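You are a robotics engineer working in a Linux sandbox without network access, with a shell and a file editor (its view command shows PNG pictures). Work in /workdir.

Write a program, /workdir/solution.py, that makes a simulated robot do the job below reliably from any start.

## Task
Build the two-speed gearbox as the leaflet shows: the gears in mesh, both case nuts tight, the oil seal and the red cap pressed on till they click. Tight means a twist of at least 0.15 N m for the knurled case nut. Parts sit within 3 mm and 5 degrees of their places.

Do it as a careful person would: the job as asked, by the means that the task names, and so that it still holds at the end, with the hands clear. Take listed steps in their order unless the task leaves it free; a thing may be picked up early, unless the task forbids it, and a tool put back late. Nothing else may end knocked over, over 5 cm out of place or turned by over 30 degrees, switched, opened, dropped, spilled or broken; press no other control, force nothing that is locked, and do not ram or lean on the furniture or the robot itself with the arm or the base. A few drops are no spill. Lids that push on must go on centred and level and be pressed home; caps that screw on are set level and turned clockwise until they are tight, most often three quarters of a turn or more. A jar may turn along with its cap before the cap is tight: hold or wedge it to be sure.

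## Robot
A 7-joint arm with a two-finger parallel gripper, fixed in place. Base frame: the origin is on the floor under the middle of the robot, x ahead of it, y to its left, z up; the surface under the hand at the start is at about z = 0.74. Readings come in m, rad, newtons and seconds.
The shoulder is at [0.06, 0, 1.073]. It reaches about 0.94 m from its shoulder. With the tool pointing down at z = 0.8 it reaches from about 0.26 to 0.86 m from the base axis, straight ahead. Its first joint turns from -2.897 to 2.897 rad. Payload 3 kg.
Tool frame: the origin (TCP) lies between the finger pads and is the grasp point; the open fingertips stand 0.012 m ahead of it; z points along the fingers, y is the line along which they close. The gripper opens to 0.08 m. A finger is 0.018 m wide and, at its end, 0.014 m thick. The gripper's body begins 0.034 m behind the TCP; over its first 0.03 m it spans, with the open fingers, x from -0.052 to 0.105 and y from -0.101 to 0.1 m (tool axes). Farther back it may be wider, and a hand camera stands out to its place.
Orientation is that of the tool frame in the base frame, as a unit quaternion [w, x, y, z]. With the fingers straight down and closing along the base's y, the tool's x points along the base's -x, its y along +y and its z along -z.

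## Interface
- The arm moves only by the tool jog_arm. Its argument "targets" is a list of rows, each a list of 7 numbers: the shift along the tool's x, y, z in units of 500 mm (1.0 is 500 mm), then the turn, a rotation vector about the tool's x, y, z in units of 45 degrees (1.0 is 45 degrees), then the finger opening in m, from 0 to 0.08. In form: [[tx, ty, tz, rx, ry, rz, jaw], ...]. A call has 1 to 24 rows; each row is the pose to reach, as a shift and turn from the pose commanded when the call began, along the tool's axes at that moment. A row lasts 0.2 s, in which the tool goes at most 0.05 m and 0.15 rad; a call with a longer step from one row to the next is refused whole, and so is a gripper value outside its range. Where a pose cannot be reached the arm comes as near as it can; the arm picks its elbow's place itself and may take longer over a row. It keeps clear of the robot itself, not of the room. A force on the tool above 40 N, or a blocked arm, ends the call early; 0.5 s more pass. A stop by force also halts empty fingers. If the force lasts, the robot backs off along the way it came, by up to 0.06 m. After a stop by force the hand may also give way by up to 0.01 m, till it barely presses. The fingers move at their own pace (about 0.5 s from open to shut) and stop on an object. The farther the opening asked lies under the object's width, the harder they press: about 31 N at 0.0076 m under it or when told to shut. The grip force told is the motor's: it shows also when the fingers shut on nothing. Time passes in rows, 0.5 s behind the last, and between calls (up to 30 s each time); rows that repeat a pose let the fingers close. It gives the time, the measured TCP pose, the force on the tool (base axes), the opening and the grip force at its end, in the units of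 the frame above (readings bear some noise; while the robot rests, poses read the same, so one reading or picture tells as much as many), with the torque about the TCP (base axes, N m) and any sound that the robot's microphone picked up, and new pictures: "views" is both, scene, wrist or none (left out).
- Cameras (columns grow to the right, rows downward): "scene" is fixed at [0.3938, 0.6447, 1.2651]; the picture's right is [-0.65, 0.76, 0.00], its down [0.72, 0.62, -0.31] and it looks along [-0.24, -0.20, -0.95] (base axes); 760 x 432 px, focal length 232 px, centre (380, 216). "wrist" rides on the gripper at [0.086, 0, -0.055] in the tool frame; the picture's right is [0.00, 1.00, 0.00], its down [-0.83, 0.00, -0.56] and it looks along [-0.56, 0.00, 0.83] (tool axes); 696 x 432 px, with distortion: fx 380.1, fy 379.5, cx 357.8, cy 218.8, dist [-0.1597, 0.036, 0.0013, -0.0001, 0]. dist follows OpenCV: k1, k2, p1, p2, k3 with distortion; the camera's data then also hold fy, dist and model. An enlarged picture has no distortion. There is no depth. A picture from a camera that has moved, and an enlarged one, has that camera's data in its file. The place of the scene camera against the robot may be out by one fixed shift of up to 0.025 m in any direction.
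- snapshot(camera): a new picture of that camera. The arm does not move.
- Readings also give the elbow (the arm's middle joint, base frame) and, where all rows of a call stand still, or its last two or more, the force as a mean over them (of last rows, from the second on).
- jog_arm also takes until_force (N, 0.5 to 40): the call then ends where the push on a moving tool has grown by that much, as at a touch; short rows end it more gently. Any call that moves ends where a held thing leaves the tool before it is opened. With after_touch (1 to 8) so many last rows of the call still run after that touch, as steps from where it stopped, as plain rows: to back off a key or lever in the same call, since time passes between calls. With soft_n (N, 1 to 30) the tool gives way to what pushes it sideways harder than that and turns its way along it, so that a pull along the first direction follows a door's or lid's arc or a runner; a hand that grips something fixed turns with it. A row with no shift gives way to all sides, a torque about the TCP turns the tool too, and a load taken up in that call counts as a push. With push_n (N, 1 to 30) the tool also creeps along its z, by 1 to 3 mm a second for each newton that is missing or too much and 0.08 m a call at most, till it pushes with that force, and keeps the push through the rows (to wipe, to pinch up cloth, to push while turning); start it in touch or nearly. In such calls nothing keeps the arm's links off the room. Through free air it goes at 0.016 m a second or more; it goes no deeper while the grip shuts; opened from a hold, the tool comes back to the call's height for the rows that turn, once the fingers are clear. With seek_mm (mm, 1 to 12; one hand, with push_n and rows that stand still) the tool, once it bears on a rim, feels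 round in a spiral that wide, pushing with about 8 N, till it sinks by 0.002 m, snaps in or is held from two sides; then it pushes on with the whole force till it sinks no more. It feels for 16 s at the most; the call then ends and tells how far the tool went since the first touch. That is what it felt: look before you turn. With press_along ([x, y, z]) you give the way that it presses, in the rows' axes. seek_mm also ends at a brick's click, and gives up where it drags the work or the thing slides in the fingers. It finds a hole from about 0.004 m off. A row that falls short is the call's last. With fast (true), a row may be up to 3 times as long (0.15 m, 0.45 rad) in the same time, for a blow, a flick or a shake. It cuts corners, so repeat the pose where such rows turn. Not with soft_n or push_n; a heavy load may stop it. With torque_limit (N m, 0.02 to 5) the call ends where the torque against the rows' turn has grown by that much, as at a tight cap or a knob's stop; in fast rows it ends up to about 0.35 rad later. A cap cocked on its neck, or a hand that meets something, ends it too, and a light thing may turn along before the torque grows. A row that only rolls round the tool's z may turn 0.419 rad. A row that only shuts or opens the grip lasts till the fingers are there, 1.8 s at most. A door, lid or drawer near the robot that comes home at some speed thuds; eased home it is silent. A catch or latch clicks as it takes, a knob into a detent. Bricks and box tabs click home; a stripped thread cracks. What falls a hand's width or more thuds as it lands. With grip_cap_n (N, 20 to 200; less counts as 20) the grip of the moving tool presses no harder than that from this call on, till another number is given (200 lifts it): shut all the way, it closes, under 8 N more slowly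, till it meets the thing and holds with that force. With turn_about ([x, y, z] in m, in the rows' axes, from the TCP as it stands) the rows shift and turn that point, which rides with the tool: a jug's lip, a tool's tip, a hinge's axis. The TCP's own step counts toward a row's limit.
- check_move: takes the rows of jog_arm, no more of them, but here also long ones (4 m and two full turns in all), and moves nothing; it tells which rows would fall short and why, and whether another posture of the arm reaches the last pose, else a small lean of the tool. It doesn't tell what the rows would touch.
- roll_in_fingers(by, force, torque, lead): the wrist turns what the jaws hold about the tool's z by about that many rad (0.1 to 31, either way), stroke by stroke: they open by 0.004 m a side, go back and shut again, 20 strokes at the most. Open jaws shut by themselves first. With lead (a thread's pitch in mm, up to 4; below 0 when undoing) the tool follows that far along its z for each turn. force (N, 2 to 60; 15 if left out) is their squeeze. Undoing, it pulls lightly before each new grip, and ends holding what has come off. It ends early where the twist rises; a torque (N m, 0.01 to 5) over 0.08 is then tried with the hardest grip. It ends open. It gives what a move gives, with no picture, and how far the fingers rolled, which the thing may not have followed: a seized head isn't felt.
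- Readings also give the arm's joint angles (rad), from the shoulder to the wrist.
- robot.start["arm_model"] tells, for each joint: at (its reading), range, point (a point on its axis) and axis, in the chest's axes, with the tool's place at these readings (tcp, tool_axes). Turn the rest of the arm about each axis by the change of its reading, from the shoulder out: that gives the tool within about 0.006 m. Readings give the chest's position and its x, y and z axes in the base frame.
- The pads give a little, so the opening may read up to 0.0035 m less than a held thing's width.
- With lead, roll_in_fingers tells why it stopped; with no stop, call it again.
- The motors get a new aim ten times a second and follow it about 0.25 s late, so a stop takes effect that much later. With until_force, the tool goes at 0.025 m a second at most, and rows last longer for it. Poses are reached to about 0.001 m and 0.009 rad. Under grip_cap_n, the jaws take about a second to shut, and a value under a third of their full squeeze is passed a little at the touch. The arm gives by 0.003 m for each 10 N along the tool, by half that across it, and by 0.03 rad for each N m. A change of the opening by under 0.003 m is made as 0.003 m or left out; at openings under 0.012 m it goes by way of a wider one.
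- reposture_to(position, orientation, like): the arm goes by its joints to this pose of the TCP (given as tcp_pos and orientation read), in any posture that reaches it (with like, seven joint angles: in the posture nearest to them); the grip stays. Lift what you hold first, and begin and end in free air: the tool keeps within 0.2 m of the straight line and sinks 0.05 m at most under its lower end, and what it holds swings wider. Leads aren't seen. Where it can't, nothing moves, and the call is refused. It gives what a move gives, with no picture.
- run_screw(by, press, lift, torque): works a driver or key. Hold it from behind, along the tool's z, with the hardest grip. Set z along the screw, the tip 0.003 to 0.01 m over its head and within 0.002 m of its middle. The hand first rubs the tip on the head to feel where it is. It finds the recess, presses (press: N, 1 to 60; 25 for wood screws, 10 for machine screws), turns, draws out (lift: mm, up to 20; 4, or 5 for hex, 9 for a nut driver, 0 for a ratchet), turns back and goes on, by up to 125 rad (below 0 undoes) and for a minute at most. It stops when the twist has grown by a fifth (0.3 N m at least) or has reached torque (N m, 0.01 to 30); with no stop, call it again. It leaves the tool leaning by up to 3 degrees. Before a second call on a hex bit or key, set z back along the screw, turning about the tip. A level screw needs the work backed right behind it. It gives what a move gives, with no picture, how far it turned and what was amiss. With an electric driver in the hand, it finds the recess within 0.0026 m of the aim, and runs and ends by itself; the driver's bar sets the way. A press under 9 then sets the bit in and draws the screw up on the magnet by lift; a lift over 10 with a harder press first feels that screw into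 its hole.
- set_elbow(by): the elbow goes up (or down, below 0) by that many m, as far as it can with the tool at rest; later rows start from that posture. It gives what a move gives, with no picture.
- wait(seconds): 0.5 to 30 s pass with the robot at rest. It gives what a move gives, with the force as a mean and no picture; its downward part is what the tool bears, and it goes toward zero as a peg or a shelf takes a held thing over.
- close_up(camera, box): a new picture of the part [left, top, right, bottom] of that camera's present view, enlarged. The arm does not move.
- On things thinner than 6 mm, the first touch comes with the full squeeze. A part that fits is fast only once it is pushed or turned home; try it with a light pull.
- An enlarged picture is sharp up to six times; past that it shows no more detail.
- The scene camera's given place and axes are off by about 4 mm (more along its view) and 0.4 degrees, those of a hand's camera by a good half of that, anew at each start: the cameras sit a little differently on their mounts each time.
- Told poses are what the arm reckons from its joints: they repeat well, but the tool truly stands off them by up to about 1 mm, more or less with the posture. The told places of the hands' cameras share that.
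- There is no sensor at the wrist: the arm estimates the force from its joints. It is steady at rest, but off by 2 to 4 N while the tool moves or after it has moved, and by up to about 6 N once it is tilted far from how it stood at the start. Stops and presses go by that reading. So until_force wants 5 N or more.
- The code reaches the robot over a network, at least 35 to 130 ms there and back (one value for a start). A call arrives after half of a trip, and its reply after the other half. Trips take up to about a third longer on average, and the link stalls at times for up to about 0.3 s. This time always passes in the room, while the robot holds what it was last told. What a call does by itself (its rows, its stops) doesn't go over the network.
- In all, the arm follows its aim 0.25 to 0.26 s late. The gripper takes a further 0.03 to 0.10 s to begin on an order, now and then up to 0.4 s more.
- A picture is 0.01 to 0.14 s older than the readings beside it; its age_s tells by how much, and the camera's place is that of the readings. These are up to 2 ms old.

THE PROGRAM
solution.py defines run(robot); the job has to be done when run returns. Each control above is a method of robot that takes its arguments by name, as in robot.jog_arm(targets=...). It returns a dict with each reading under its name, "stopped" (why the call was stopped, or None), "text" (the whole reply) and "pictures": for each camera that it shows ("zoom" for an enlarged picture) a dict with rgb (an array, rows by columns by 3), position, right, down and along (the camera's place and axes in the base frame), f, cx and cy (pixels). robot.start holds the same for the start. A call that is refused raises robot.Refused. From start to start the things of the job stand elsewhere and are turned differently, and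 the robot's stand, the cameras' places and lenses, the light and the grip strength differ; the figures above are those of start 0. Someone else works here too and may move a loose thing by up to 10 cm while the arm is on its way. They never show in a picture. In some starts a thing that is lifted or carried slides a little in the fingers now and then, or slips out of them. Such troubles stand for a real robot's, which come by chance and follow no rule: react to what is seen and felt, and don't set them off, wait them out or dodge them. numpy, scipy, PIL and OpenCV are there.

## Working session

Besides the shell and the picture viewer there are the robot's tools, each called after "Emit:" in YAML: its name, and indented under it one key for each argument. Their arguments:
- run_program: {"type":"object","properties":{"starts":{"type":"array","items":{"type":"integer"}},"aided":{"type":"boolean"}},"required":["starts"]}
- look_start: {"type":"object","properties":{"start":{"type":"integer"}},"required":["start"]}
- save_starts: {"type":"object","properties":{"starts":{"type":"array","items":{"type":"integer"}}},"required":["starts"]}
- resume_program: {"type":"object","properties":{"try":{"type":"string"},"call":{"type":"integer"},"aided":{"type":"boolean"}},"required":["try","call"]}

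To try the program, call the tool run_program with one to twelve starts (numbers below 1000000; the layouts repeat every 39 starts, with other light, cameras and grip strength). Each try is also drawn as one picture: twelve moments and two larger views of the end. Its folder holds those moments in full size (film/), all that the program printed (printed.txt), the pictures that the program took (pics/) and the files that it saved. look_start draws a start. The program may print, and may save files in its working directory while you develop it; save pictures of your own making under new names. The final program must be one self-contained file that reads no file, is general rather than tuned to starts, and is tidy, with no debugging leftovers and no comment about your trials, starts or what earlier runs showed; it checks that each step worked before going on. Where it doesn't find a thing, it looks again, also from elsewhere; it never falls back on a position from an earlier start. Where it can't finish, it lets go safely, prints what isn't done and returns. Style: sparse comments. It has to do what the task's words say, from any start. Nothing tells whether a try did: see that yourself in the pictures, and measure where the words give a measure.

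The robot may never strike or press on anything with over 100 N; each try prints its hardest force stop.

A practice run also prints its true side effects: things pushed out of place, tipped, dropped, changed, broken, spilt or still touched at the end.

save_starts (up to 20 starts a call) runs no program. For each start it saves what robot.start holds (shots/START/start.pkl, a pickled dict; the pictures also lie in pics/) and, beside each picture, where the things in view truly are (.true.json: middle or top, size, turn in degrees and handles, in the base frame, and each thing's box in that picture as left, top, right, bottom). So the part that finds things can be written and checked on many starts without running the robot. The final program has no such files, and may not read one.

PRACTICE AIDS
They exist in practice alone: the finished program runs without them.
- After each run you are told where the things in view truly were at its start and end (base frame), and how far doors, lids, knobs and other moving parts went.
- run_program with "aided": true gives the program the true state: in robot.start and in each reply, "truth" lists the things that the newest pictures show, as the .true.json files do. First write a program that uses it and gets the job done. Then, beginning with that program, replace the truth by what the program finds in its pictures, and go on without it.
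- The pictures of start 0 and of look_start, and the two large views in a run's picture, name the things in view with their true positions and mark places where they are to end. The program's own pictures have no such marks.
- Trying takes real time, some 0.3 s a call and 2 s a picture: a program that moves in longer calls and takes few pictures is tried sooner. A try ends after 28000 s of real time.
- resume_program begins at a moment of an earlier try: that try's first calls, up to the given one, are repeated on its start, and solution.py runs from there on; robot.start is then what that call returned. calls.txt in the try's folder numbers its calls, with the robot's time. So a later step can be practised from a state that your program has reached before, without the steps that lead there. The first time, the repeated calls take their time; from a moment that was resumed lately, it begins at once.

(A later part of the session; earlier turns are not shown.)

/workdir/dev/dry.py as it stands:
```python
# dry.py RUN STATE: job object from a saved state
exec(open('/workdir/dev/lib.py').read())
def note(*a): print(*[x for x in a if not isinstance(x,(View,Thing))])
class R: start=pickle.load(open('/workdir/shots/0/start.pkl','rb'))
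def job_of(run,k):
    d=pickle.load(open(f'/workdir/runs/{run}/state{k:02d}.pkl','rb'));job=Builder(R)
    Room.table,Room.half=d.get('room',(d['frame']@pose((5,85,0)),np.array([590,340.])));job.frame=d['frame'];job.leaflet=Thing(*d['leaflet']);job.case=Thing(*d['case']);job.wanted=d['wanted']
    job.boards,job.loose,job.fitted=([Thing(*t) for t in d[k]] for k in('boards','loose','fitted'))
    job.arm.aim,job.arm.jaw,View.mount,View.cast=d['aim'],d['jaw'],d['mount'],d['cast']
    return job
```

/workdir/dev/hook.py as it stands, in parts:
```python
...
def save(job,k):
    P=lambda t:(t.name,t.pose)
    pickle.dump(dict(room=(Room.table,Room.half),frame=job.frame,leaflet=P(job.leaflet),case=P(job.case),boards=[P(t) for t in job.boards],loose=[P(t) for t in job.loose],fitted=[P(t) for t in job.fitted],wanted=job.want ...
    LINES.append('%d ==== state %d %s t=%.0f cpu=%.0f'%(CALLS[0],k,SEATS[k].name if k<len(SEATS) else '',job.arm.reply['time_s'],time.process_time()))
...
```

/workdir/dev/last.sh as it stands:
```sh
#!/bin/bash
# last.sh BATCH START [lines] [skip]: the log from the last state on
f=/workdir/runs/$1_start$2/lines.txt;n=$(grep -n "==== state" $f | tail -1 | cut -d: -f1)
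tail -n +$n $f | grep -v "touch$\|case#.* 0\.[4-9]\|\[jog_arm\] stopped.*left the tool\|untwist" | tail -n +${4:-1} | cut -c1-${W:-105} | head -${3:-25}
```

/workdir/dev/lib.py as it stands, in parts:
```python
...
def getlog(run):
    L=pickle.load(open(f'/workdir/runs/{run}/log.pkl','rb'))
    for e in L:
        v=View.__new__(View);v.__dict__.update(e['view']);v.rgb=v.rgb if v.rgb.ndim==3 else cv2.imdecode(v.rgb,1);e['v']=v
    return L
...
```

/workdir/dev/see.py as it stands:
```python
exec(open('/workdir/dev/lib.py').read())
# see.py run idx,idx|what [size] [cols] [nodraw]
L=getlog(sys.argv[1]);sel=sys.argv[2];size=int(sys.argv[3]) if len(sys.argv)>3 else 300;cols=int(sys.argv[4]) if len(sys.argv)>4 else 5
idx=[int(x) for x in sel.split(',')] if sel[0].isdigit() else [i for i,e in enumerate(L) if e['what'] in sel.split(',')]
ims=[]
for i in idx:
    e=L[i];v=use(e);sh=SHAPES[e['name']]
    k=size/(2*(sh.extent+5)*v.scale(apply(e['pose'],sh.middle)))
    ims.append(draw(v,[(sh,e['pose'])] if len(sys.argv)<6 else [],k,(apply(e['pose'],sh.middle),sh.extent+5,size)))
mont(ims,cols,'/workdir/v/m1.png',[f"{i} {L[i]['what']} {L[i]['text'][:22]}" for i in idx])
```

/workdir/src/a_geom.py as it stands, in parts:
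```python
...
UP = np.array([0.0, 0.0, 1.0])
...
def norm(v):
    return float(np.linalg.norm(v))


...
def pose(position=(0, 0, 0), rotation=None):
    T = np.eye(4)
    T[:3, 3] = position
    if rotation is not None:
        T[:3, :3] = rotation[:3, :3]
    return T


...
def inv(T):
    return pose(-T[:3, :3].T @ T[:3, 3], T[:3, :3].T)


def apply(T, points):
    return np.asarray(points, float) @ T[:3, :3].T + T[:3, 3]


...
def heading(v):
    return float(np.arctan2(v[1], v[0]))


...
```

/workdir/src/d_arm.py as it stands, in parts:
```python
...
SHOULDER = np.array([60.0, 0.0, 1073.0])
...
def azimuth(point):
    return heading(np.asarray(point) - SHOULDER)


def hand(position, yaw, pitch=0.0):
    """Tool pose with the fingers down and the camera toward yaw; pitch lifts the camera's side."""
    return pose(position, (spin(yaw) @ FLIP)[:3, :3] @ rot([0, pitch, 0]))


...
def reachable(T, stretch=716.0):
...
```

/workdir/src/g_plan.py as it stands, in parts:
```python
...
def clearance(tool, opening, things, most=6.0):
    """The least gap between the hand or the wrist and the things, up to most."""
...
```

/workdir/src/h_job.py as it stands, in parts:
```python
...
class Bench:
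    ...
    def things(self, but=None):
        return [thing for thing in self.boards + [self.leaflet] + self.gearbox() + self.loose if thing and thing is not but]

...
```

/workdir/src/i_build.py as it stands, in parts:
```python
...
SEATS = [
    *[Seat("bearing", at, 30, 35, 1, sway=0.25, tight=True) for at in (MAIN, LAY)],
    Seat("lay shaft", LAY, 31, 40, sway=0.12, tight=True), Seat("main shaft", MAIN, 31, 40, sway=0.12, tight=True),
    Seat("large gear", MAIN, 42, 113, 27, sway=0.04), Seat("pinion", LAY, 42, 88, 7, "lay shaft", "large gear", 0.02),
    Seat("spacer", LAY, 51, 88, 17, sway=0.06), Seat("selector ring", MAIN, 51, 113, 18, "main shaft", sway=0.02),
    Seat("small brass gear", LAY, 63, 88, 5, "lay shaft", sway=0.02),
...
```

Emit:
run_program:
  starts: [7,28,14,11,15,20]

```text
start 7: the program ran to its end; ended at 1441 s after 807 calls; force stops 0; side effects: none; picture: runs/037_start7/film.png
truly, at the start (base frame, m): gearbox case middle [0.478, -0.106, 0.787], turned 90.0 degrees; ball bearing middle [0.608, 0.043, 0.754], turned -92.0 degrees; ball bearing middle [0.471, 0.027, 0.753], turned -142.0 degrees; long main shaft middle [0.487, 0.136, 0.791], turned -90.0 degrees; short lay shaft middle [0.668, 0.055, 0.777], turned -1.0 degrees; large gear middle [0.359, -0.269, 0.752], turned -23.0 degrees; small pinion middle [0.64, -0.399, 0.753], turned 159.0 degrees; black selector ring middle [0.596, -0.514, 0.755], turned -94.0 degrees; large brass gear middle [0.51, -0.268, 0.753], turned -90.0 degrees; small brass gear middle [0.359, -0.413, 0.751], turned -39.0 degrees; thrust washer middle [0.51, -0.438, 0.758], turned -90.0 degrees; brass dowel middle [0.373, 0.146, 0.76], turned 129.0 degrees; brass dowel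 middle [0.662, 0.123, 0.76], turned -88.0 degrees; green case gasket middle [0.45, 0.253, 0.758], turned -90.0 degrees; gearbox cover middle [0.663, 0.262, 0.773], turned 165.0 degrees; chain sprocket middle [0.583, -0.29, 0.753], turned 146.0 degrees
truly, at the end (base frame, m): gearbox case middle [0.477, -0.106, 0.787], turned 90.0 degrees; green case gasket middle [0.477, -0.106, 0.785], turned 90.0 degrees; gearbox cover middle [0.477, -0.107, 0.809], turned 91.0 degrees; chain sprocket middle [0.477, -0.126, 0.84], turned 170.0 degrees; knurled case nut middle [0.476, -0.048, 0.828], turned -179.0 degrees; knurled case nut middle [0.477, -0.164, 0.828], turned -39.0 degrees; red shaft cap middle [0.477, -0.126, 0.851], turned -96.0 degrees; gear board middle [0.515, -0.368, 0.748], turned -90.0 degrees; gearbox leaflet middle [0.8, -0.2, 0.873], turned -87.0 degrees; gearbox shaft board middle [0.522, 0.181, 0.75], turned -90.0 degrees
804 ==== state 20  t=1438 cpu=142 | 5 troubles

start 28: the program ran to its end; ended at 1200 s after 701 calls; force stops 0; side effects: none; picture: runs/037_start28/film.png
truly, at the start (base frame, m): gearbox case middle [0.538, -0.318, 0.787], turned -88.0 degrees; ball bearing middle [0.357, -0.129, 0.751], turned 165.0 degrees; ball bearing middle [0.55, -0.165, 0.754], turned 106.0 degrees; long main shaft middle [0.48, -0.06, 0.791], turned -91.0 degrees; short lay shaft middle [0.703, 0.056, 0.748], turned -102.0 degrees; large gear middle [0.362, -0.562, 0.753], turned 71.0 degrees; small pinion middle [0.493, -0.681, 0.753], turned -84.0 degrees; black selector ring middle [0.406, -0.705, 0.755], turned -51.0 degrees; bronze spacer middle [0.642, -0.552, 0.755], turned -36.0 degrees; large brass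 gear middle [0.635, -0.628, 0.753], turned 20.0 degrees; small brass gear middle [0.529, -0.56, 0.753], turned -173.0 degrees; brass dowel middle [0.516, -0.03, 0.76], turned -45.0 degrees; brass dowel middle [0.652, -0.138, 0.76], turned 74.0 degrees; green case gasket middle [0.446, 0.058, 0.758], turned -91.0 degrees; gearbox cover middle [0.593, 0.054, 0.773], turned -91.0 degrees; chain sprocket middle [0.642, -0.487, 0.753], turned -41.0 degrees
truly, at the end (base frame, m): gearbox case middle [0.538, -0.318, 0.787], turned -88.0 degrees; green case gasket middle [0.539, -0.318, 0.785], turned -88.0 degrees; gearbox cover middle [0.538, -0.318, 0.809], turned -88.0 degrees; chain sprocket middle [0.538, -0.298, 0.84], turned -60.0 degrees; knurled case nut middle [0.536, -0.26, 0.828], turned 178.0 degrees; knurled case nut middle [0.54, -0.375, 0.828], turned -75.0 degrees; red shaft cap middle [0.538, -0.298, 0.851], turned -153.0 degrees; gearbox shaft board middle [0.516, -0.016, 0.75], turned -91.0 degrees; gear board middle [0.505, -0.567, 0.748], turned -89.0 degrees; gearbox leaflet middle [0.808, -0.209, 0.873], turned -85.0 degrees
698 ==== state 20  t=1196 cpu=110 | 1 troubles

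start 14: the program ran to its end; ended at 1276 s after 758 calls; force stops 0; side effects: none; picture: runs/037_start14/film.png
truly, at the start (base frame, m): gearbox case middle [0.623, 0.343, 0.787], turned 61.0 degrees; ball bearing middle [0.269, 0.373, 0.75], turned 31.0 degrees; ball bearing middle [0.395, 0.327, 0.754], turned -45.0 degrees; long main shaft middle [0.398, 0.422, 0.791], turned -45.0 degrees; short lay shaft middle [0.404, 0.48, 0.777], turned 20.0 degrees; large gear middle [0.795, -0.071, 0.753], turned 79.0 degrees; small pinion middle [0.613, 0.048, 0.753], turned 71.0 degrees; black selector ring middle [0.75, 0.053, 0.755], turned 43.0 degrees; bronze spacer middle [0.835, -0.012, 0.755], turned 131.0 degrees; large brass gear middle [0.93, 0.043, 0.751], turned 86.0 degrees; small brass gear middle [0.801, 0.115, 0.753], turned 42.0 degrees; brass dowel middle [0.355, 0.546, 0.76], turned -86.0 degrees; brass dowel middle [0.343, 0.305, 0.751], turned 28.0 degrees; green case gasket middle [0.289, 0.479, 0.758], turned -45.0 degrees; gearbox cover middle [0.464, 0.608, 0.773], turned 132.0 degrees; chain sprocket middle [0.901, 0.188, 0.751], turned 33.0 degrees
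truly, at the end (base frame, m): gearbox case middle [0.623, 0.343, 0.787], turned 60.0 degrees; gearbox cover middle [0.623, 0.343, 0.809], turned 60.0 degrees; chain sprocket middle [0.614, 0.326, 0.84], turned 66.0 degrees; knurled case nut middle [0.594, 0.293, 0.828], turned 72.0 degrees; red shaft cap middle [0.614, 0.326, 0.851], turned -133.0 degrees; gearbox shaft board middle [0.391, 0.479, 0.75], turned -45.0 degrees; gear board middle [0.765, 0.104, 0.748], turned -45.0 degrees; gearbox leaflet middle [0.797, 0.495, 0.873], turned -46.0 degrees
755 ==== state 20  t=1271 cpu=110 | 6 troubles

start 11: the program ran to its end; ended at 1097 s after 633 calls; force stops 0; side effects: none; picture: runs/037_start11/film.png
truly, at the start (base frame, m): gearbox case middle [0.549, 0.403, 0.787], turned -37.0 degrees; ball bearing middle [0.428, 0.653, 0.754], turned 43.0 degrees; ball bearing middle [0.283, 0.471, 0.754], turned 143.0 degrees; long main shaft middle [0.297, 0.53, 0.791], turned -51.0 degrees; short lay shaft middle [0.201, 0.489, 0.777], turned -74.0 degrees; large gear middle [0.518, 0.212, 0.752], turned 123.0 degrees; small pinion middle [0.571, 0.073, 0.75], turned -156.0 degrees; black selector ring middle [0.657, 0.105, 0.755], turned -100.0 degrees; bronze spacer middle [0.682, -0.008, 0.755], turned -147.0 degrees; large brass gear middle [0.694, 0.304, 0.753], turned -144.0 degrees; small brass gear middle [0.823, 0.11, 0.753], turned 42.0 degrees; thrust washer middle [0.744, 0.12, 0.758], turned -44.0 degrees; green case gasket middle [0.194, 0.597, 0.758], turned -51.0 degrees; gearbox cover middle [0.28, 0.731, 0.773], turned 23.0 degrees; chain sprocket middle [0.878, 0.157, 0.753], turned 35.0 degrees; knurled case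 nut middle [0.12, 0.552, 0.75], turned 131.0 degrees
truly, at the end (base frame, m): gearbox case middle [0.549, 0.404, 0.787], turned -37.0 degrees; green case gasket middle [0.55, 0.404, 0.785], turned -37.0 degrees; gearbox cover middle [0.55, 0.404, 0.809], turned -36.0 degrees; chain sprocket middle [0.534, 0.415, 0.84], turned 97.0 degrees; knurled case nut middle [0.503, 0.438, 0.828], turned -150.0 degrees; knurled case nut middle [0.596, 0.369, 0.828], turned -166.0 degrees; red shaft cap middle [0.534, 0.415, 0.851], turned 149.0 degrees; gearbox shaft board middle [0.295, 0.587, 0.75], turned -51.0 degrees; gear board middle [0.697, 0.172, 0.748], turned -44.0 degrees; gearbox leaflet middle [0.773, 0.48, 0.873], turned -46.0 degrees
630 ==== state 20  t=1093 cpu=107 | 0 troubles

start 15: the program ran to its end; ended at 1289 s after 763 calls; force stops 0; side effects: none; picture: runs/037_start15/film.png
truly, at the start (base frame, m): gearbox case middle [0.557, -0.301, 0.787], turned -101.0 degrees; ball bearing middle [0.608, -0.018, 0.754], turned 173.0 degrees; ball bearing middle [0.356, -0.114, 0.754], turned -177.0 degrees; long main shaft middle [0.453, -0.053, 0.791], turned -96.0 degrees; short lay shaft middle [0.456, -0.093, 0.777], turned 80.0 degrees; large gear middle [0.377, -0.717, 0.753], turned -175.0 degrees; small pinion middle [0.519, -0.541, 0.753], turned -170.0 degrees; black selector ring middle [0.377, -0.654, 0.755], turned -1.0 degrees; bronze spacer middle [0.532, -0.728, 0.751], turned -120.0 degrees; large brass gear middle [0.438, -0.494, 0.753], turned -31.0 degrees; small brass gear middle [0.363, -0.512, 0.753], turned -17.0 degrees; thrust washer middle [0.494, -0.644, 0.758], turned -85.0 degrees;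 brass dowel middle [0.674, -0.064, 0.751], turned -139.0 degrees; brass dowel middle [0.451, -0.15, 0.76], turned 32.0 degrees; green case gasket middle [0.429, 0.067, 0.758], turned -96.0 degrees; gearbox cover middle [0.595, 0.108, 0.773], turned 128.0 degrees
truly, at the end (base frame, m): gearbox case middle [0.557, -0.302, 0.787], turned -101.0 degrees; green case gasket middle [0.557, -0.302, 0.785], turned -101.0 degrees; gearbox cover middle [0.557, -0.302, 0.809], turned -101.0 degrees; chain sprocket middle [0.561, -0.282, 0.84], turned 19.0 degrees; knurled case nut middle [0.545, -0.358, 0.828], turned 21.0 degrees; knurled case nut middle [0.568, -0.245, 0.828], turned -107.0 degrees; red shaft cap middle [0.56, -0.283, 0.851], turned 9.0 degrees; gearbox shaft board middle [0.492, -0.013, 0.75], turned -96.0 degrees; gearbox leaflet middle [0.807, -0.325, 0.873], turned -92.0 degrees; gear board middle [0.493, -0.573, 0.748], turned -85.0 degrees
760 ==== state 20  t=1285 cpu=104 | 8 troubles

start 20: the program ran to its end; ended at 1329 s after 678 calls; force stops 0; side effects: none; picture: runs/037_start20/film.png
truly, at the start (base frame, m): gearbox case middle [0.571, 0.426, 0.787], turned -45.0 degrees; ball bearing middle [0.295, 0.495, 0.754], turned -36.0 degrees; ball bearing middle [0.298, 0.42, 0.754], turned 3.0 degrees; long main shaft middle [0.321, 0.525, 0.791], turned -29.0 degrees; short lay shaft middle [0.428, 0.483, 0.768], turned 49.0 degrees; large gear middle [0.578, 0.252, 0.753], turned -141.0 degrees; small pinion middle [0.872, 0.286, 0.752], turned 16.0 degrees; black selector ring middle [0.671, 0.177, 0.755], turned -55.0 degrees; bronze spacer middle [0.88, 0.226, 0.755], turned -157.0 degrees; large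 brass gear middle [0.606, 0.115, 0.752], turned -83.0 degrees; small brass gear middle [0.73, -0.017, 0.744], turned 163.0 degrees; thrust washer middle [0.776, 0.157, 0.758], turned -45.0 degrees; brass dowel middle [0.456, 0.659, 0.76], turned 115.0 degrees; green case gasket middle [0.201, 0.551, 0.758], turned -29.0 degrees; gearbox cover middle [0.279, 0.717, 0.773], turned 109.0 degrees; chain sprocket middle [0.735, 0.318, 0.753], turned -135.0 degrees
truly, at the end (base frame, m): gearbox case middle [0.571, 0.426, 0.787], turned -46.0 degrees; long main shaft middle [0.557, 0.44, 0.811], turned -46.0 degrees; green case gasket middle [0.571, 0.426, 0.785], turned -46.0 degrees; gearbox cover middle [0.571, 0.426, 0.809], turned -46.0 degrees; chain sprocket middle [0.735, 0.318, 0.753], turned -135.0 degrees; knurled case nut middle [0.611, 0.384, 0.828], turned -145.0 degrees; knurled case nut middle [0.531, 0.468, 0.828], turned -93.0 degrees; green oil seal middle [0.65, 0.49, 0.744], turned -131.0 degrees; gearbox shaft board middle [0.299, 0.578, 0.75], turned -29.0 degrees; gear board middle [0.73, 0.21, 0.748], turned -45.0 degrees
<run_path>.Trouble: the seal is not fitted | 16 troubles
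```

```bash
cd /workdir; W=150 dev/last.sh 037 20 60; for s in 14 15 7 28; do echo "--- $s"; grep -h "TROUBLE" runs/037_start$s/printed.txt | cut -c1-120; done
```

```text
597 ==== state 17 seal t=1074 cpu=81
599 inspect#107 seal 0.80 [701.6 403.1 749.3] tilt 36
602 TROUBLE the fingers met something over the seal
606 spot 1 2 [('sprocket', 0), ('seal', 34)] missing 0
608 inspect#108 seal 0.79 [701.3 403.3 749.2] tilt 36
611 inspect#109 seal 0.03 [688.1 391.8 750.8] tilt 55
613 spot 1 1 [('seal', 0)] missing 0
615 inspect#110 seal 0.75 [649.2 490.8 744. ] tilt 0
617 inspect#111 seal 0.75 [649.1 490.6 744. ] tilt 0
617 TROUBLE there is no grip on the seal
621 inspect#112 seal 0.75 [649.2 490.5 744. ] tilt 0
621 TROUBLE there is no grip on the seal
625 inspect#113 seal 0.75 [649.3 490.7 744. ] tilt 0
625 TROUBLE there is no grip on the seal
629 inspect#114 seal 0.75 [649.4 490.6 744. ] tilt 0
629 TROUBLE there is no grip on the seal
633 inspect#115 seal 0.75 [649.3 490.6 744. ] tilt 0
633 TROUBLE there is no grip on the seal
637 inspect#116 seal 0.75 [649.3 490.5 744. ] tilt 0
637 TROUBLE there is no grip on the seal
641 inspect#117 seal 0.74 [649.3 490.6 744. ] tilt 0
641 TROUBLE there is no grip on the seal
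645 inspect#118 seal 0.74 [649.3 490.6 744. ] tilt 0
645 TROUBLE there is no grip on the seal
649 inspect#119 seal 0.75 [649.  490.6 744. ] tilt 0
649 TROUBLE there is no grip on the seal
653 inspect#120 seal 0.74 [649.2 490.7 744. ] tilt 0
653 TROUBLE there is no grip on the seal
657 inspect#121 seal 0.74 [649.2 490.4 744. ] tilt 0
657 TROUBLE there is no grip on the seal
661 inspect#122 seal 0.75 [649.3 490.5 744. ] tilt 0
661 TROUBLE there is no grip on the seal
665 inspect#123 seal 0.74 [649.2 490.7 744. ] tilt 0
665 TROUBLE there is no grip on the seal
669 inspect#124 seal 0.76 [649.3 490.5 744. ] tilt 0
669 TROUBLE there is no grip on the seal
673 inspect#125 seal 0.75 [649.3 490.5 744. ] tilt 0
673 TROUBLE there is no grip on the seal
Traceback (most recent call last):
  File "solution.py", line 2129, in run
    save(job,k);job.fit_in(SEATS[k])
                ~~~~~~~~~~^^^^^^^^^^
  File "solution.py", line 2021, in fit_in
    raise Trouble(f"the {seat.name} is not fitted")
<run_path>.Trouble: the seal is not fitted

--- 14
--- 15
--- 7
--- 28
```

```bash
cd /workdir; cat dev/l.sh dev/t.sh; python3 dev/see.py 037_start20 107,108,109,110 380 4; for s in 14 15 7 28; do echo "--- $s"; W=120 dev/l.sh 037 $s | grep -B1 TROUBLE | grep -v '^--' | head -24; done
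```

```text
#!/bin/bash
# l.sh BATCH START
cut -c1-${W:-120} /workdir/runs/$1_start$2/lines.txt | grep -v '\[jog_arm\] stopped in row [0-9]*: touch$'
#!/bin/bash
# t.sh BATCH START [before] [after] [max]: the log round each trouble
/workdir/dev/l.sh $1 $2 | grep -v "case#.* 0\.[4-9]" | grep -v "\[jog_arm\] stopped.*left the tool" | grep -m${5:-4} -B${3:-3} -A${4:-2} TROUBLE
--- 14
320   [jog_arm] stopped in row 6: the held thing left the tool; the commanded pose is now the measured one | stopped in 
320 TROUBLE stopped in row 6: the held thing left the tool; the commanded pose is now the measured one
628   [jog_arm] stopped in row 2: the held thing left the tool; the commanded pose is now the measured one | stopped in 
628 TROUBLE stopped in row 2: the held thing left the tool; the commanded pose is now the measured one
642 gripped sprocket 24.60 51.60 41.10
644 TROUBLE the fingers missed the sprocket
655 gripped sprocket 0.00 51.60 31.70
657 TROUBLE the fingers missed the sprocket
676 gripped sprocket 38.40 51.60 41.10
678 TROUBLE the fingers missed the sprocket
714 lower sprocket 96.90 104.16 [1.9 0.3 0. ] -1.90 -1.90 0.50 52.20
714 TROUBLE the sprocket does not go in
--- 15
100 held#16 main shaft 0.35 2.25 2.90 0.11 | 0.2 0.0 16.9
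100 TROUBLE the main shaft sits badly in the fingers
105 held#17 main shaft 0.39 7.97 12.55 -2.24 | 6.9 -3.7 -6.1
105 TROUBLE the main shaft sits badly in the fingers
110 held#18 main shaft 0.34 0.15 0.52 0.30 | 0.7 -0.5 2.1
110 TROUBLE in recover the main shaft sits badly in the fingers
189 lower pinion 65.70 73.72 [1.9 0.5 0. ] 0.10 0.30 1.50 28.10
189 TROUBLE the pinion does not go in
360   [jog_arm] stopped in row 1: the held thing left the tool; the commanded pose is now the measured one | stopped in 
360 TROUBLE stopped in row 1: the held thing left the tool; the commanded pose is now the measured one
415   [jog_arm] stopped in row 4: the held thing left the tool; the commanded pose is now the measured one | stopped in 
415 TROUBLE stopped in row 4: the held thing left the tool; the commanded pose is now the measured one
469   [jog_arm] stopped in row 4: the held thing left the tool; the commanded pose is now the measured one | stopped in 
469 TROUBLE stopped in row 4: the held thing left the tool; the commanded pose is now the measured one
576 gripped nut 0.00 22 25.00
578 TROUBLE the fingers missed the nut
--- 7
157 gripped pinion 0.00 29.50 26.50
159 TROUBLE the fingers missed the pinion
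197   [jog_arm] stopped in row 5: the held thing left the tool; the commanded pose is now the measured one | stopped in 
197 TROUBLE stopped in row 5: the held thing left the tool; the commanded pose is now the measured one
237 lower spacer 50.70 52.56 [ 1.7 -0.2  0. ] -1.10 -5.40 4.80 20.40
237 TROUBLE the spacer does not go in
352   [jog_arm] stopped in row 5: the held thing left the tool; the commanded pose is now the measured one | stopped in 
352 TROUBLE stopped in row 5: the held thing left the tool; the commanded pose is now the measured one
761 lower sprocket 96.90 103.86 [ 1.2 -0.4  0. ] 1.00 -2.10 -1.30 52.30
761 TROUBLE the sprocket does not go in
--- 28
647 gripped sprocket 25.00 51.60 33.50
649 TROUBLE the fingers missed the sprocket
```

View /workdir/v/m1.png

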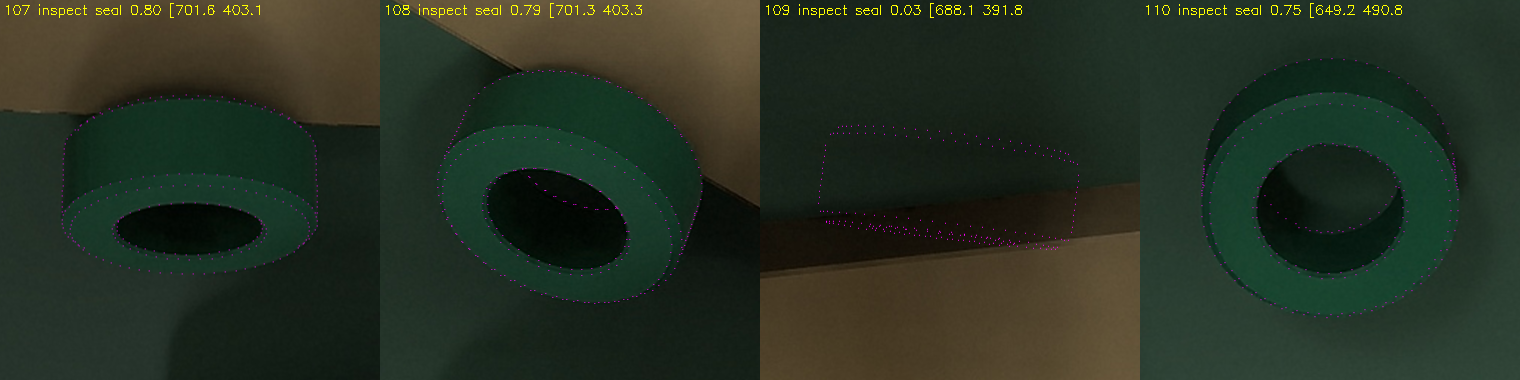

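```bash
cd /workdir; cat > /tmp/d7.py <<'EOF'
exec(open('/workdir/dev/dry.py').read())
job=job_of('037_start20',17); seat=SEATS[17]
part=[p for p in job.loose if p.name=='seal'][0]; part.pose=getlog('037_start20')[112]['pose']
C=inv(job.case.pose)
print('seal in case',apply(C,part.middle),'leaflet',apply(C,job.leaflet.pose[:3,3]), C[:3,:3]@job.leaflet.pose[:3,2], 'r',norm((part.middle-SHOULDER)[:2]),np.degrees(azimuth(part.middle)),np.degrees(heading(job.case.pose[:3,0])))
p=apply(C,job.leaflet.skin); print(p.min(0),p.max(0), p[p[:,2]<10][:,1].min())
print('shoulder',apply(C,SHOULDER))
th=job.things(but=part)
for yaw in np.arange(0,360,15):
  row=[]
  for pitch in (-30,-20,-10,0,10,20,30):
    T=hand(part.middle+10*UP,azimuth(part.middle)+np.radians(yaw),np.radians(pitch))
    row.append('%d:%s'%(pitch,'R' if not reachable(T) else ''.join(t.name[0] for t in th if 'board' not in t.name and clearance(T,27,[t])<1) or 'ok'))
  print(yaw,*row)
EOF
python3 /tmp/d7.py; grep -n "leaflet" src/c_parts.py src/f_bench.py | cut -c1-220
```

```text
seal in case [  8.66 101.39   3.87] leaflet [-88.19 158.73  11.54] [ 0.06 -0.85  0.53] r 766.6848790951341 39.77777852995738 -46.222047989705935
[-318.95  144.87  -36.02] [119.29 522.66 453.13] 151.22493132191062
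shoulder [ -44.88 -663.48  332.72]
0 -30:R -20:R -10:R 0:lc 10:c 20:cmn 30:cmnn
15 -30:R -20:R -10:R 0:lc 10:c 20:cm 30:cmnn
30 -30:R -20:R -10:R 0:R 10:R 20:R 30:R
45 -30:R -20:R -10:R 0:R 10:R 20:R 30:R
60 -30:R -20:R -10:R 0:R 10:R 20:R 30:R
75 -30:R -20:R -10:lcm 0:lcm 10:lcm 20:lcm 30:lcm
90 -30:lcmn -20:lcmn -10:lcm 0:lcm 10:lc 20:lcn 30:lcn
105 -30:lcm -20:lcm -10:lc 0:lc 10:lcn 20:lcn 30:R
120 -30:lcmn -20:lc -10:lcn 0:lcn 10:lcn 20:R 30:R
135 -30:cmnn -20:cmn -10:lcn 0:lc 10:lc 20:R 30:R
150 -30:cmnn -20:cmn -10:cn 0:c 10:R 20:R 30:R
165 -30:cmnn -20:cm -10:cm 0:cm 10:R 20:R 30:R
180 -30:cmnn -20:cmn -10:cm 0:cm 10:R 20:R 30:R
195 -30:cmnn -20:cm -10:c 0:c 10:R 20:R 30:R
210 -30:cmnn -20:cmn -10:cn 0:cn 10:R 20:R 30:R
225 -30:cmn -20:c -10:c 0:c 10:lc 20:R 30:R
240 -30:cmn -20:cmn -10:lcm 0:lc 10:lc 20:R 30:R
255 -30:lcm -20:lcm -10:lcm 0:lcm 10:lcm 20:lcm 30:R
270 -30:lcn -20:lcn -10:lc 0:lcm 10:lcm 20:lcmn 30:lcmn
285 -30:R -20:lcn -10:lcn 0:lc 10:lc 20:lcm 30:lcm
300 -30:R -20:R -10:lcn 0:lcn 10:lcn 20:lc 30:lcmn
315 -30:R -20:R -10:lc 0:lc 10:lcn 20:cmn 30:cmnn
330 -30:R -20:R -10:R 0:c 10:c 20:cmn 30:cmnn
345 -30:R -20:R -10:R 0:lc 10:c 20:cm 30:cmnn
src/c_parts.py:30:    "leaflet": Shape([block(208, 260, 0.1, -90, 0, (0, 260), drawn=[1])], 8.0),
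src/f_bench.py:28:    """From overview pictures: the bench's frame, its boards, the leaflet and the case's place; None if they don't show."""
src/f_bench.py:67:    leaflet = fit(SHAPES["leaflet"], T, views, (25, 15, 8, 5), (30, 30, 2, 0.02, 0.002, 0.2), frame)
src/f_bench.py:68:    return frame, [Thing("holder board", boards[0]), Thing("gear board", boards[1])], Thing("leaflet", leaflet), case
```

```bash
cd /workdir; ls runs/037_start20/film | tail -4; python3 - <<'EOF'
from PIL import Image
im=Image.open('/workdir/runs/037_start20/film.png'); print(im.size)
w,h=im.size
im.crop((0,int(h*0.55),w,h)).save('/workdir/v/m2.png')
EOF
```

```text
08_805s.png
09_993s.png
10_1167s.png
11_1329s.png
(1280, 1000)
```

View /workdir/v/m2.png

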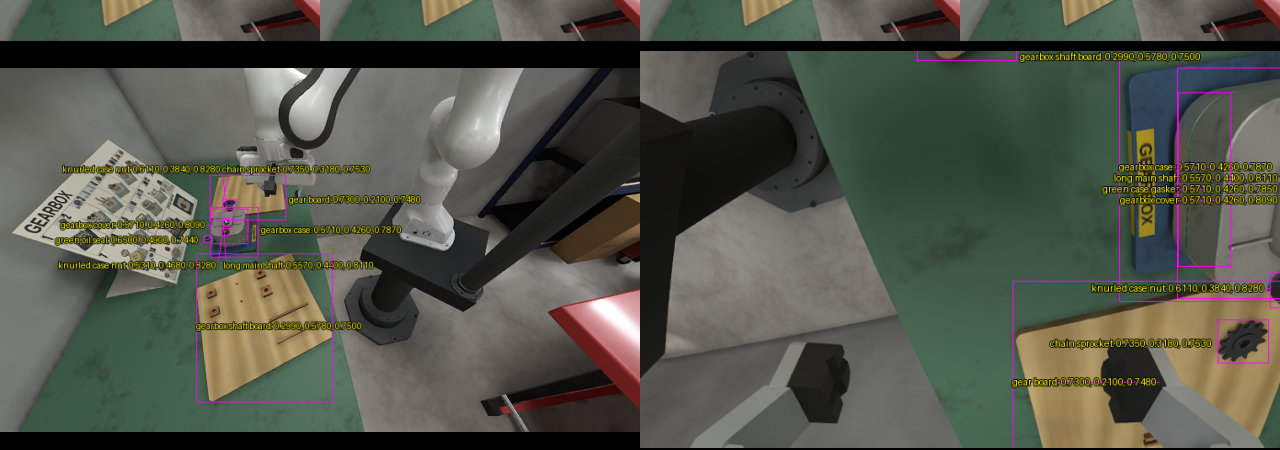

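```bash
cd /workdir; W=125 dev/l.sh 037 14 | sed -n '/state 18/,/state 19/p' | grep -v "lower sprocket" | head -50; echo; W=125 dev/l.sh 037 28 | sed -n '/state 18/,/state 19/p' | head -16; echo;  W=125 dev/l.sh 037 7 | sed -n '/state 18/,/state 19/p' | grep -v "lower sprocket 96.90 10[34]" | head -26
```

```text
602 ==== state 18 sprocket t=1058 cpu=96
604 inspect#113 sprocket 0.55 [900.4 188.7 750.1] tilt 19
606 inspect#114 sprocket 0.63 [900.5 188.8 751.6] tilt 22
608 inspect#115 sprocket 0.66 [902.3 189.3 750.8] tilt 21
612 gripped sprocket 51.80 51.60 40.80
615 held#116 sprocket 0.78 -0.55 0.55 0.15 | 0.2 -0.3 -0.6
618 set down sprocket 11.48 38.06
622 inspect#117 sprocket 0.54 [649.8 104.2 753. ] tilt 0
624 inspect#118 sprocket 0.60 [648.2 101.4 756.9] tilt 0
627 gripped sprocket 52.20 51.60 40.70
628   [jog_arm] stopped in row 2: the held thing left the tool; the commanded pose is now the measured one | stopped in row 2
628 TROUBLE stopped in row 2: the held thing left the tool; the commanded pose is now the measured one
635 spot 1 1 [('sprocket', 0)] missing 0
637 inspect#119 sprocket 0.66 [643.6 107.2 753. ] tilt 0
639 inspect#120 sprocket 0.62 [642.6 104.3 757.1] tilt 0
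642 gripped sprocket 24.60 51.60 41.10
644 TROUBLE the fingers missed the sprocket
648 spot 1 1 [('sprocket', 0)] missing 0
650 inspect#121 sprocket 0.66 [644.9 105.7 753. ] tilt 0
652 inspect#122 sprocket 0.61 [643.2 103.1 757.1] tilt 0
655 gripped sprocket 0.00 51.60 31.70
657 TROUBLE the fingers missed the sprocket
661 spot 1 0 [] missing 1
669 spot 4 1 [('sprocket', 17)] missing 0
671 inspect#123 sprocket 0.70 [729.  202.8 754. ] tilt 4
673 inspect#124 sprocket 0.60 [730.  199.6 757.2] tilt 0
676 gripped sprocket 38.40 51.60 41.10
678 TROUBLE the fingers missed the sprocket
682 spot 1 1 [('sprocket', 0)] missing 0
684 inspect#125 sprocket 0.65 [718.8 200.3 753. ] tilt 0
686 inspect#126 sprocket 0.53 [718.6 200.  753. ] tilt 0
689 gripped sprocket 52.20 51.60 41.00
692 held#127 sprocket 0.69 0.18 0.06 0.36 | -0.1 0.0 -0.1
693 case#128  0.61 0.05 0.21 0.32 | 0.0 -0.0 0.1
694 fitted#129 main shaft 0.46 -19.75 0.10 30.52 | 0.4 0.2 24.2
714 TROUBLE the sprocket does not go in
719 held#130 sprocket 0.68 0.02 -0.06 0.19 | 0.2 0.1 -0.0
720 case#131  0.63 0.04 -0.89 -0.11 | 0.1 0.0 0.0
721 fitted#132 main shaft 0.50 -19.81 0.13 30.45 | 0.6 0.4 66.5
728 case#133  0.59 -0.31 1.09 0.12 | 0.0 0.0 -0.1
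729 fitted#134 sprocket 0.59 -19.22 -0.46 96.76 | 0.4 0.2 6.2
729 ==== state 19 cap t=1234 cpu=108

642 ==== state 18 sprocket t=1122 cpu=105
644 inspect#120 sprocket 0.64 [ 641.5 -489.3  756.9] tilt 0
647 gripped sprocket 25.00 51.60 33.50
649 TROUBLE the fingers missed the sprocket
653 spot 1 1 [('sprocket', 0)] missing 0
655 inspect#121 sprocket 0.66 [ 642.5 -486.9  753. ] tilt 0
657 inspect#122 sprocket 0.60 [ 642.5 -486.7  753. ] tilt 0
660 gripped sprocket 52.30 51.60 33.40
663 held#123 sprocket 0.72 -0.38 -0.24 0.08 | -0.0 0.0 -0.0
664 case#124  0.58 -0.04 0.40 0.16 | 0.0 0.0 0.2
665 fitted#125 main shaft 0.36 -19.56 -0.49 31.24 | -0.2 0.6 147.8
668 lower sprocket 96.90 96.63 [-0.2  0.3  0. ] -1.30 0.80 -0.10 52.30
672 case#126  0.59 0.02 -0.36 0.22 | -0.0 0.0 -0.2
673 fitted#127 sprocket 0.69 -19.16 -0.09 96.82 | -0.3 0.5 87.9
673 ==== state 19 cap t=1161 cpu=108

731 ==== state 18 sprocket t=1336 cpu=136
733 inspect#129 sprocket 0.56 [ 582.4 -291.2  753. ] tilt 0
736 gripped sprocket 52.30 51.60 34.20
739 held#130 sprocket 0.69 0.24 0.13 -0.84 | -0.0 0.2 -0.0
740 case#131  0.68 0.16 0.40 -0.59 | 0.1 -0.0 -0.1
741 fitted#132 main shaft 0.44 -19.69 0.22 29.93 | 0.3 0.8 -69.6
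761 TROUBLE the sprocket does not go in
766 held#133 sprocket 0.69 0.04 0.53 0.01 | 1.1 0.1 -0.1
767 case#134  0.59 0.09 -0.28 -0.60 | 0.0 -0.0 0.1
768 fitted#135 main shaft 0.36 -19.51 -0.19 30.96 | 0.1 0.3 -40.2
771 lower sprocket 96.90 102.97 [-0.6 -0.4  0. ] 1.00 -0.80 -1.80 52.30
774 lower sprocket 96.90 96.77 [-0.1  0.2  0. ] 0.70 -1.50 -3.60 52.30
778 case#136  0.64 -0.20 0.04 -0.48 | 0.0 -0.0 -0.1
779 fitted#137 sprocket 0.63 -19.59 -0.63 96.86 | -0.1 0.1 -40.8
779 ==== state 19 cap t=1405 cpu=139
```

```bash
cd /workdir; sed -n 1,58p src/c_parts.py; sed -n '/^def top_up/,$p' src/f_bench.py | head -150
```

```text
# ---------------------------------------------------------------- the things of the job

TABLE, BOARD = 740.0, 749.0
LEAFLET_SLOPE = np.radians(58)
MAIN, LAY = (-19.5, 0), (19.5, 0)
STUDS, DOWEL_HOLES = ((58, 0), (-58, 0)), ((18, -46), (-28, 46))
OUTLINE = Round(32, 20)
SHAFT_FOOT = [Piece(CIRCLE, turned(0, 9, 6, 1)), Piece(CIRCLE, turned(9, 11, 9, 0.4, 0.4)),
              Piece(HEXAGON, [(11, 6.5), (42.7, 6.5), (44.5, 5.2)], drawn=[0, 1])]

PLANK = block(150, 150, 9, 0, 9, drawn=[1])
CASE_BODY = [block(80, 75, 9, 4, 12, drawn=[1]), block(42, 6.5, 0.1, 11, 12.1, (0, -66), drawn=[1]),
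             Piece(Round(31.4, 19.4), turned(27.5, 44, 32.9, 0, 0.5))]
CASE_STUDS = [Piece(CIRCLE, turned(44, 95, 3, 0, 1), at) for at in STUDS]


def cover(z):
    return [Piece(OUTLINE, turned(z, z + 36, 32, 0, 1)), Piece(Round(19.5), turned(z + 36, z + 47, 17, 0, 0.9)),
            Piece(CIRCLE, turned(z + 42, z + 47, 11.2, 0, -0.8), MAIN, hole=True), bore(z + 25, z + 42, 6.3, 0, at=MAIN),
            *[bore(z, z + 36, 3.3, 0.5, at=at) for at in STUDS]]


SHAPES = {
    "board": Shape([PLANK], 6.0),
    "holder board": Shape([PLANK, *[block(3, 55, 0.1, 9, 17, (x, -72)) for x in (-102, -42)],
                           *[block(14, 14, 2, 9, 19, (x, -35)) for x in (45, 108)],
                           *[block(12, 12, 2, 9, 19, (x, 110)) for x in (50, 109)],
                           *[Piece(CIRCLE, turned(9, 19, 2.6), (x, 38)) for x in (48, 109)]], 3.0),
    "gear board": Shape([PLANK, *[block(3, 17.5, 0.1, 9, 17, (x, -6)) for x in (62, 76.5)]], 3.0),
    "leaflet": Shape([block(208, 260, 0.1, -90, 0, (0, 260), drawn=[1])], 8.0),
    "case": Shape([*CASE_BODY, Piece(Round(31.1, 19.1), turned(30, 44, 20.9, 0, -0.5), hole=True),
                   *[Piece(CIRCLE, turned(30, 35, 20.45, 0, 0.4), at) for at in (MAIN, LAY)],
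                   *[Piece(CIRCLE, turned(30, 35, 16.2, 0, -0.95), at, hole=True) for at in (MAIN, LAY)],
                   *[Piece(CIRCLE, turned(34, 44, 4.15, 0, -0.8), at, hole=True) for at in DOWEL_HOLES],
                   *CASE_STUDS], 2.0),
    "closed case": Shape(CASE_BODY + cover(45.5) + CASE_STUDS, 2.0),
    "bearing": Shape(ring(16, 10, 0.65, 6.2, 0.9) + [Piece(CIRCLE, turned(0, 10, r)) for r in (13.1, 8.9)]
                     + [bore(0, 10, 6.2, 0.9)], 1.0),
    "lay shaft": Shape(SHAFT_FOOT + [Piece(CIRCLE, turned(43, 57, 6, 0, 1.4), drawn=[1, 2])], 1.0),
    "main shaft": Shape(SHAFT_FOOT + [Piece(CIRCLE, turned(43, 66.9, 6, 0, 0.6), drawn=[1, 2]),
                                      Piece(HEXAGON, [(66.9, 5), (74.4, 5), (75.8, 3.5)], drawn=[0, 1]),
                                      Piece(CIRCLE, turned(75, 82, 4, 0, 1), drawn=[1, 2])], 1.0),
    "large gear": Shape(gear(26, 7.8, CIRCLE), 0.8),
    "pinion": Shape(gear(13, 6.75, HEXAGON), 0.8),
    "large brass gear": Shape(gear(22, 7.8, CIRCLE), 0.8),
    "small brass gear": Shape(gear(17, 6.75, HEXAGON), 0.8),
    "selector ring": Shape([Piece(CIRCLE, turned(0, 3.6, 16, 0.4, 0.4)), Piece(CIRCLE, turned(3.6, 8.4, 12.5)),
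                            Piece(CIRCLE, turned(8.4, 12, 16, 0.4, 0.4)), bore(0, 12, 6.75, 0.8, HEXAGON)], 1.0),
    "spacer": Shape(ring(11, 12, 0.45, 7.8, 0.7), 1.0),
    "washer": Shape(ring(13, 2, 0, 7.8, 0), 1.0),
    "dowel": Shape([Piece(CIRCLE, turned(0, 22, 4, 0.8, 0.8))], 0.7),
    "gasket": Shape([Piece(OUTLINE, turned(0, 1.5, 32)), bore(0, 1.5, 20, 0, OUTLINE),
                     *[bore(0, 1.5, 3.6, 0, at=at) for at in STUDS], *[bore(0, 1.5, 4.5, 0, at=at) for at in DOWEL_HOLES]], 1.5),
    "cover": Shape(cover(0), 1.5),
    "nut": Shape([Piece(CIRCLE, turned(0, 4.3, 6.5)), Piece(CIRCLE, turned(4.3, 12.8, 10.95, 0, 0.5)), bore(0, 12.8, 3.35, 0.4)], 1.0),
    "seal": Shape(ring(10.95, 8, 0.7, 6.25, 0.35), 1.0),
    "sprocket": Shape([Piece(Teeth(12, 25.9, [(0, 1.3), (3.5, 2), (5.3, 3.3), (6, 5)], 0.5), turned(2.4, 5.7, 25.9)),
                       Piece(CIRCLE, turned(0, 8, 13, 0.5, 0.5)), bore(0, 8, 5.25, 0.8, HEXAGON)], 0.8),
def top_up(thing):
    """A part's pose, turned over if it points down and its ends are alike."""
    return thing.pose if thing.pose[2, 2] >= 0 or KINDS[thing.name].sided else thing.pose @ pose(2 * thing.shape.middle, FLIP)


def refined(thing, view, boards, lean):
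    """The part fitted to a picture, and set down on the surface that it seems to rest on."""
    shape, kind = thing.shape, KINDS[thing.name]
    T = fit(shape, thing.pose, [view], (3.5, 2.5, 1.5, 1, 0.7)[int(shape.radius < 50):], (9, 9, 3, lean, lean, 0.2), blockers=boards)
    T = top_up(Thing(thing.name, T))
    axis, middle = T[:3, 2] * np.sign(T[2, 2]), apply(T, shape.middle)
    level = angle_between(axis, UP) < (0.035 if shape.radius > 50 else 0.07)
    rested = pose(middle, between(axis, UP)) @ shifted(T, -middle) if level else T
    points = apply(rested, shape.points)
    lowest = points[points[:, 2].argmin()]
    floor = ground(boards, middle) if level else ground(boards, lowest, -2)
    gap = min(floor - lowest[2], BOARD + kind.raised - lowest[2], key=abs) if kind.raised else floor - lowest[2]
    if abs(gap) < 1 + 0.018 * norm(view.eye - middle):
        rested = shifted(rested, view.onto(view.project(middle), middle[2] + gap) - middle)
        lean = 0.002 if level else 0.02
        T = fit(shape, rested, [view], (1, 0.7), (3, 3, 0.1, lean, lean, 0.1), blockers=boards)
    return Thing(thing.name, T)


def recognise(part, view, boards, others):
    """What a close picture shows where a part is thought to be, after its likeness; it may be one of the others."""
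    again, leaning = refined(part, view, boards, 0.15 if tilt(part.pose) > 0.03 else 0.03), tilt(part.pose) > 0.1
    found = [(likeness(again, view, boards), again), locate(part.name, view, part.middle, 12, boards, False)]
    if max(score for score, _ in found) < SURE + 0.05 or leaning:
        found.append(locate(part.name, view, part.middle, 12, boards, True))
    best = max(found, key=lambda pair: pair[0])
    if wrong_end(best[1], view) > 0:
        best = best[0], refined(Thing(part.name, end_for_end(best[1])), view, boards, 0.1)
    for name in others if best[0] < SURE + 0.05 else ():
        score, other = locate(name, view, part.middle, 14, boards, leaning)
        if score > max(SURE, best[0] + 0.15) and norm((other.middle - part.middle)[:2]) < 20:
            best = score, other
    return best


def in_fingers(held, view):
    """A held part fitted to a picture, after its score; it may have slid and swung between the pads."""
    shape, kind, best = held.shape, KINDS[held.name], (-1.0, None)
    wide, turns = shape.radius > 50, (0, -0.25, 0.25, 0.5) if 0 < kind.period < 2 else (0,)
    pivot = apply(inv(held.pose), (0, 0, TIP - 3)) if wide else None
    for slid in (False, True):
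        pitches = np.array((0, -0.15, 0.15, -0.3, 0.3, -0.5, 0.5)[:1 + 6 * slid]) * (0.35 if wide else 1)
        poses = [view.tool @ pose(rotation=rot([0, pitch, swing])) @ held.pose @ spin(turn * kind.period)
                 for pitch in pitches for turn in turns for swing in (0, -0.05, 0.05, -0.1, 0.1)[:1 + 4 * (wide and slid)]]
        slack = (4, 1.5 if wide else 0.5, 4, 0.03, 0.15, 0.1) if slid else (0.5, 0.35, 0.5, 0.01, 0.02, 0.08)
        for T in poses if wide else poses[:1] + search(view, shape, kind.colours, poses, 10 if slid else 3)[:3]:
            T = fit(shape, T, [view], (5, 3, 2, 1.2, 0.8, 0.5, 0.5)[2 * (not wide):], slack, view.tool, pivot=pivot)
            best = max(best, (support(shape, T, [view]) - 0.02 * slid, Thing(held.name, T)), key=lambda pair: pair[0])
        if best[0] > SURE + 0.1:
            break
    return best


def end_for_end(thing):
    """A part's pose, turned over within the stretch that the fingers bear on."""
    return thing.pose @ pose((0, 0, sum(KINDS[thing.name].span)), FLIP)


def wrong_end(thing, view):
    """How much better a picture bears out a nut or cap turned over, by the edges in which the two differ."""
    if KINDS[thing.name].leans is not TUMBLING:
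        return -1.0
    seen = [edge_terms(view, thing.shape, T, 0.7) for T in (thing.pose, end_for_end(thing))]
    pixels, scores = [view.project(points) / view.scale(thing.middle) for points, *_ in seen], []
    for own, other, (_, _, ways, strength) in zip(pixels, pixels[::-1], seen):
        telling = KDTree(other).query(own)[0] > 0.9 if len(other) else np.zeros(len(own), bool)
        scores.append(np.sum((strength * np.exp(-(ways / view.scale(thing.middle) / 0.4) ** 2))[telling]) / (telling.sum() + 8))
    return scores[1] - scores[0]


def with_bore(thing, view, blockers=()):
    """A gear turned by whole teeth till its six-sided bore agrees with the picture too."""
    if thing.name not in ("pinion", "small brass gear", "sprocket"):
        return thing
    period = KINDS[thing.name].period
    turns = [thing.pose @ spin(k * period) for k in range(2 if thing.name == "sprocket" else round(2 * PI / period))]
    hub = hub_of(thing.name)
    return Thing(thing.name, max(turns, key=lambda T: support(hub, T, [view], blockers)))


@functools.cache
def hub_of(name):
    outer, *_, hole = SHAPES[name].pieces
    return Shape([Piece(CIRCLE, turned(0, hole.z[-1], 11), drawn=[]), hole], 0.4)


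def look_alikes(name, names):
    return [other for other in sorted(set(names) - {name})
            if KINDS[other].colours[0] == KINDS[name].colours[0] and 0.6 < SHAPES[other].extent / SHAPES[name].extent < 1.67]


def blots(view, name):
    """Places in a picture where a blot of a part's colour and size lies, each after its strength."""
    kind, shape = KINDS[name], SHAPES[name]
    scale = view.scale(view.onto(view.centre, BOARD))
    size = min(shape.radius, 45) * scale
    tint = view.tint(*kind.colours[:1]) if name == "bearing" else view.tint(*kind.colours)
    if kind.colours[0] in ("grey", "brass"):
        tint = np.maximum(tint, np.float32(0.6) * (view.rgb.max(-1) > 247))
    shrink = max(1, int(size / 6))
    tint, size = cv2.blur(tint, (shrink, shrink))[::shrink, ::shrink], size / shrink
    strength = cv2.GaussianBlur(tint, (0, 0), 0.8 * size) - cv2.GaussianBlur(tint, (0, 0), 1.9 * size)
    y, x = np.nonzero((strength > 0.03) & (strength == cv2.dilate(strength, np.ones((int(1.5 * size) | 1,) * 2))))
    pixels = np.c_[x, y] * shrink
    room = np.minimum(pixels, view.size - pixels).min(1) / scale
    places = view.onto(pixels, BOARD + min(shape.height / 2, 25))
    return [(s * min(1, r / (shape.extent + 8)), p) for s, r, p in zip(strength[y, x], room, places) if r > 0.6 * shape.radius + 3]


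def covers(thing, place, margin):
    """Whether a place lies within a thing's outline as seen from above."""
    hull = cv2.convexHull(np.float32(thing.skin[:, :2]))
    if thing.name == "gasket" and OUTLINE.size_at(apply(inv(thing.pose), place)[:2]) < 19 - margin:
        return False
    return cv2.pointPolygonTest(hull, tuple(map(float, place[:2])), True) > -margin


def rummage(name, views, gearbox):
    """The best pose of a part that lies anyhow on the gearbox, after its presence; the first views look steeply down."""
    kind, shape, case, seeds, found = KINDS[name], SHAPES[name], gearbox[0], [], []
    top = max(thing.skin[:, 2].max() for thing in gearbox if "shaft" not in thing.name)
    for view in views[:2]:
        seen = [edge_terms(view, thing.shape, thing.pose, 0.6, [t for t in gearbox if t is not thing], 3000) for thing in gearbox]
        explained = np.vstack([points[strength > 0.3] for points, _, _, strength in seen])
        for height in np.arange(TABLE + 22, top, 28):
            poses = [pose((*case.pose[:2, 3], height), R) @ pose(-shape.middle) for R in attitudes(kind, False) + attitudes(kind, True)]
            for T in search(view, shape, kind.colours, poses, 92, explained)[:6]:
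                middle = apply(T, shape.middle)
                seeds += [shifted(T, view.onto(view.project(middle), height + up) - middle) for up in np.arange(-18, 19, 3)]
    reaches = (8, 5, 3.5, 2.5, 1.5, 1, 0.7)[2 * (shape.radius < 50):]
    seeds.sort(key=lambda T: -support(shape, T, views, (), 2 * reaches[0] / 3) * (0.3 + own_colour(Thing(name, T), views)))
    for T in seeds:
        if len(found) < 16 and not clashes(Thing(name, T), gearbox, 3.0) and all(apart(T, seed) > 5 for _, _, seed in found):
            thing = Thing(name, fit(shape, T, views, reaches, (9, 9, 9, 0.3, 0.3, 0.3), blockers=gearbox))
            found.append((presence(thing, views, gearbox) * (not clashes(thing, gearbox, 1.2)), thing, T))
    return max(found, key=lambda entry: entry[0], default=(0.0, None))[:2]


def clashes(thing, others, depth):
    """Whether a thing reaches that deep into one of the others, or lies where its like does."""
    skin = thing.skin
    return any(other.shape.solid(apply(inv(other.pose), skin), depth).mean() > 0.03
               or (other.name == thing.name and norm(other.middle - thing.middle) < 6) for other in others)
```

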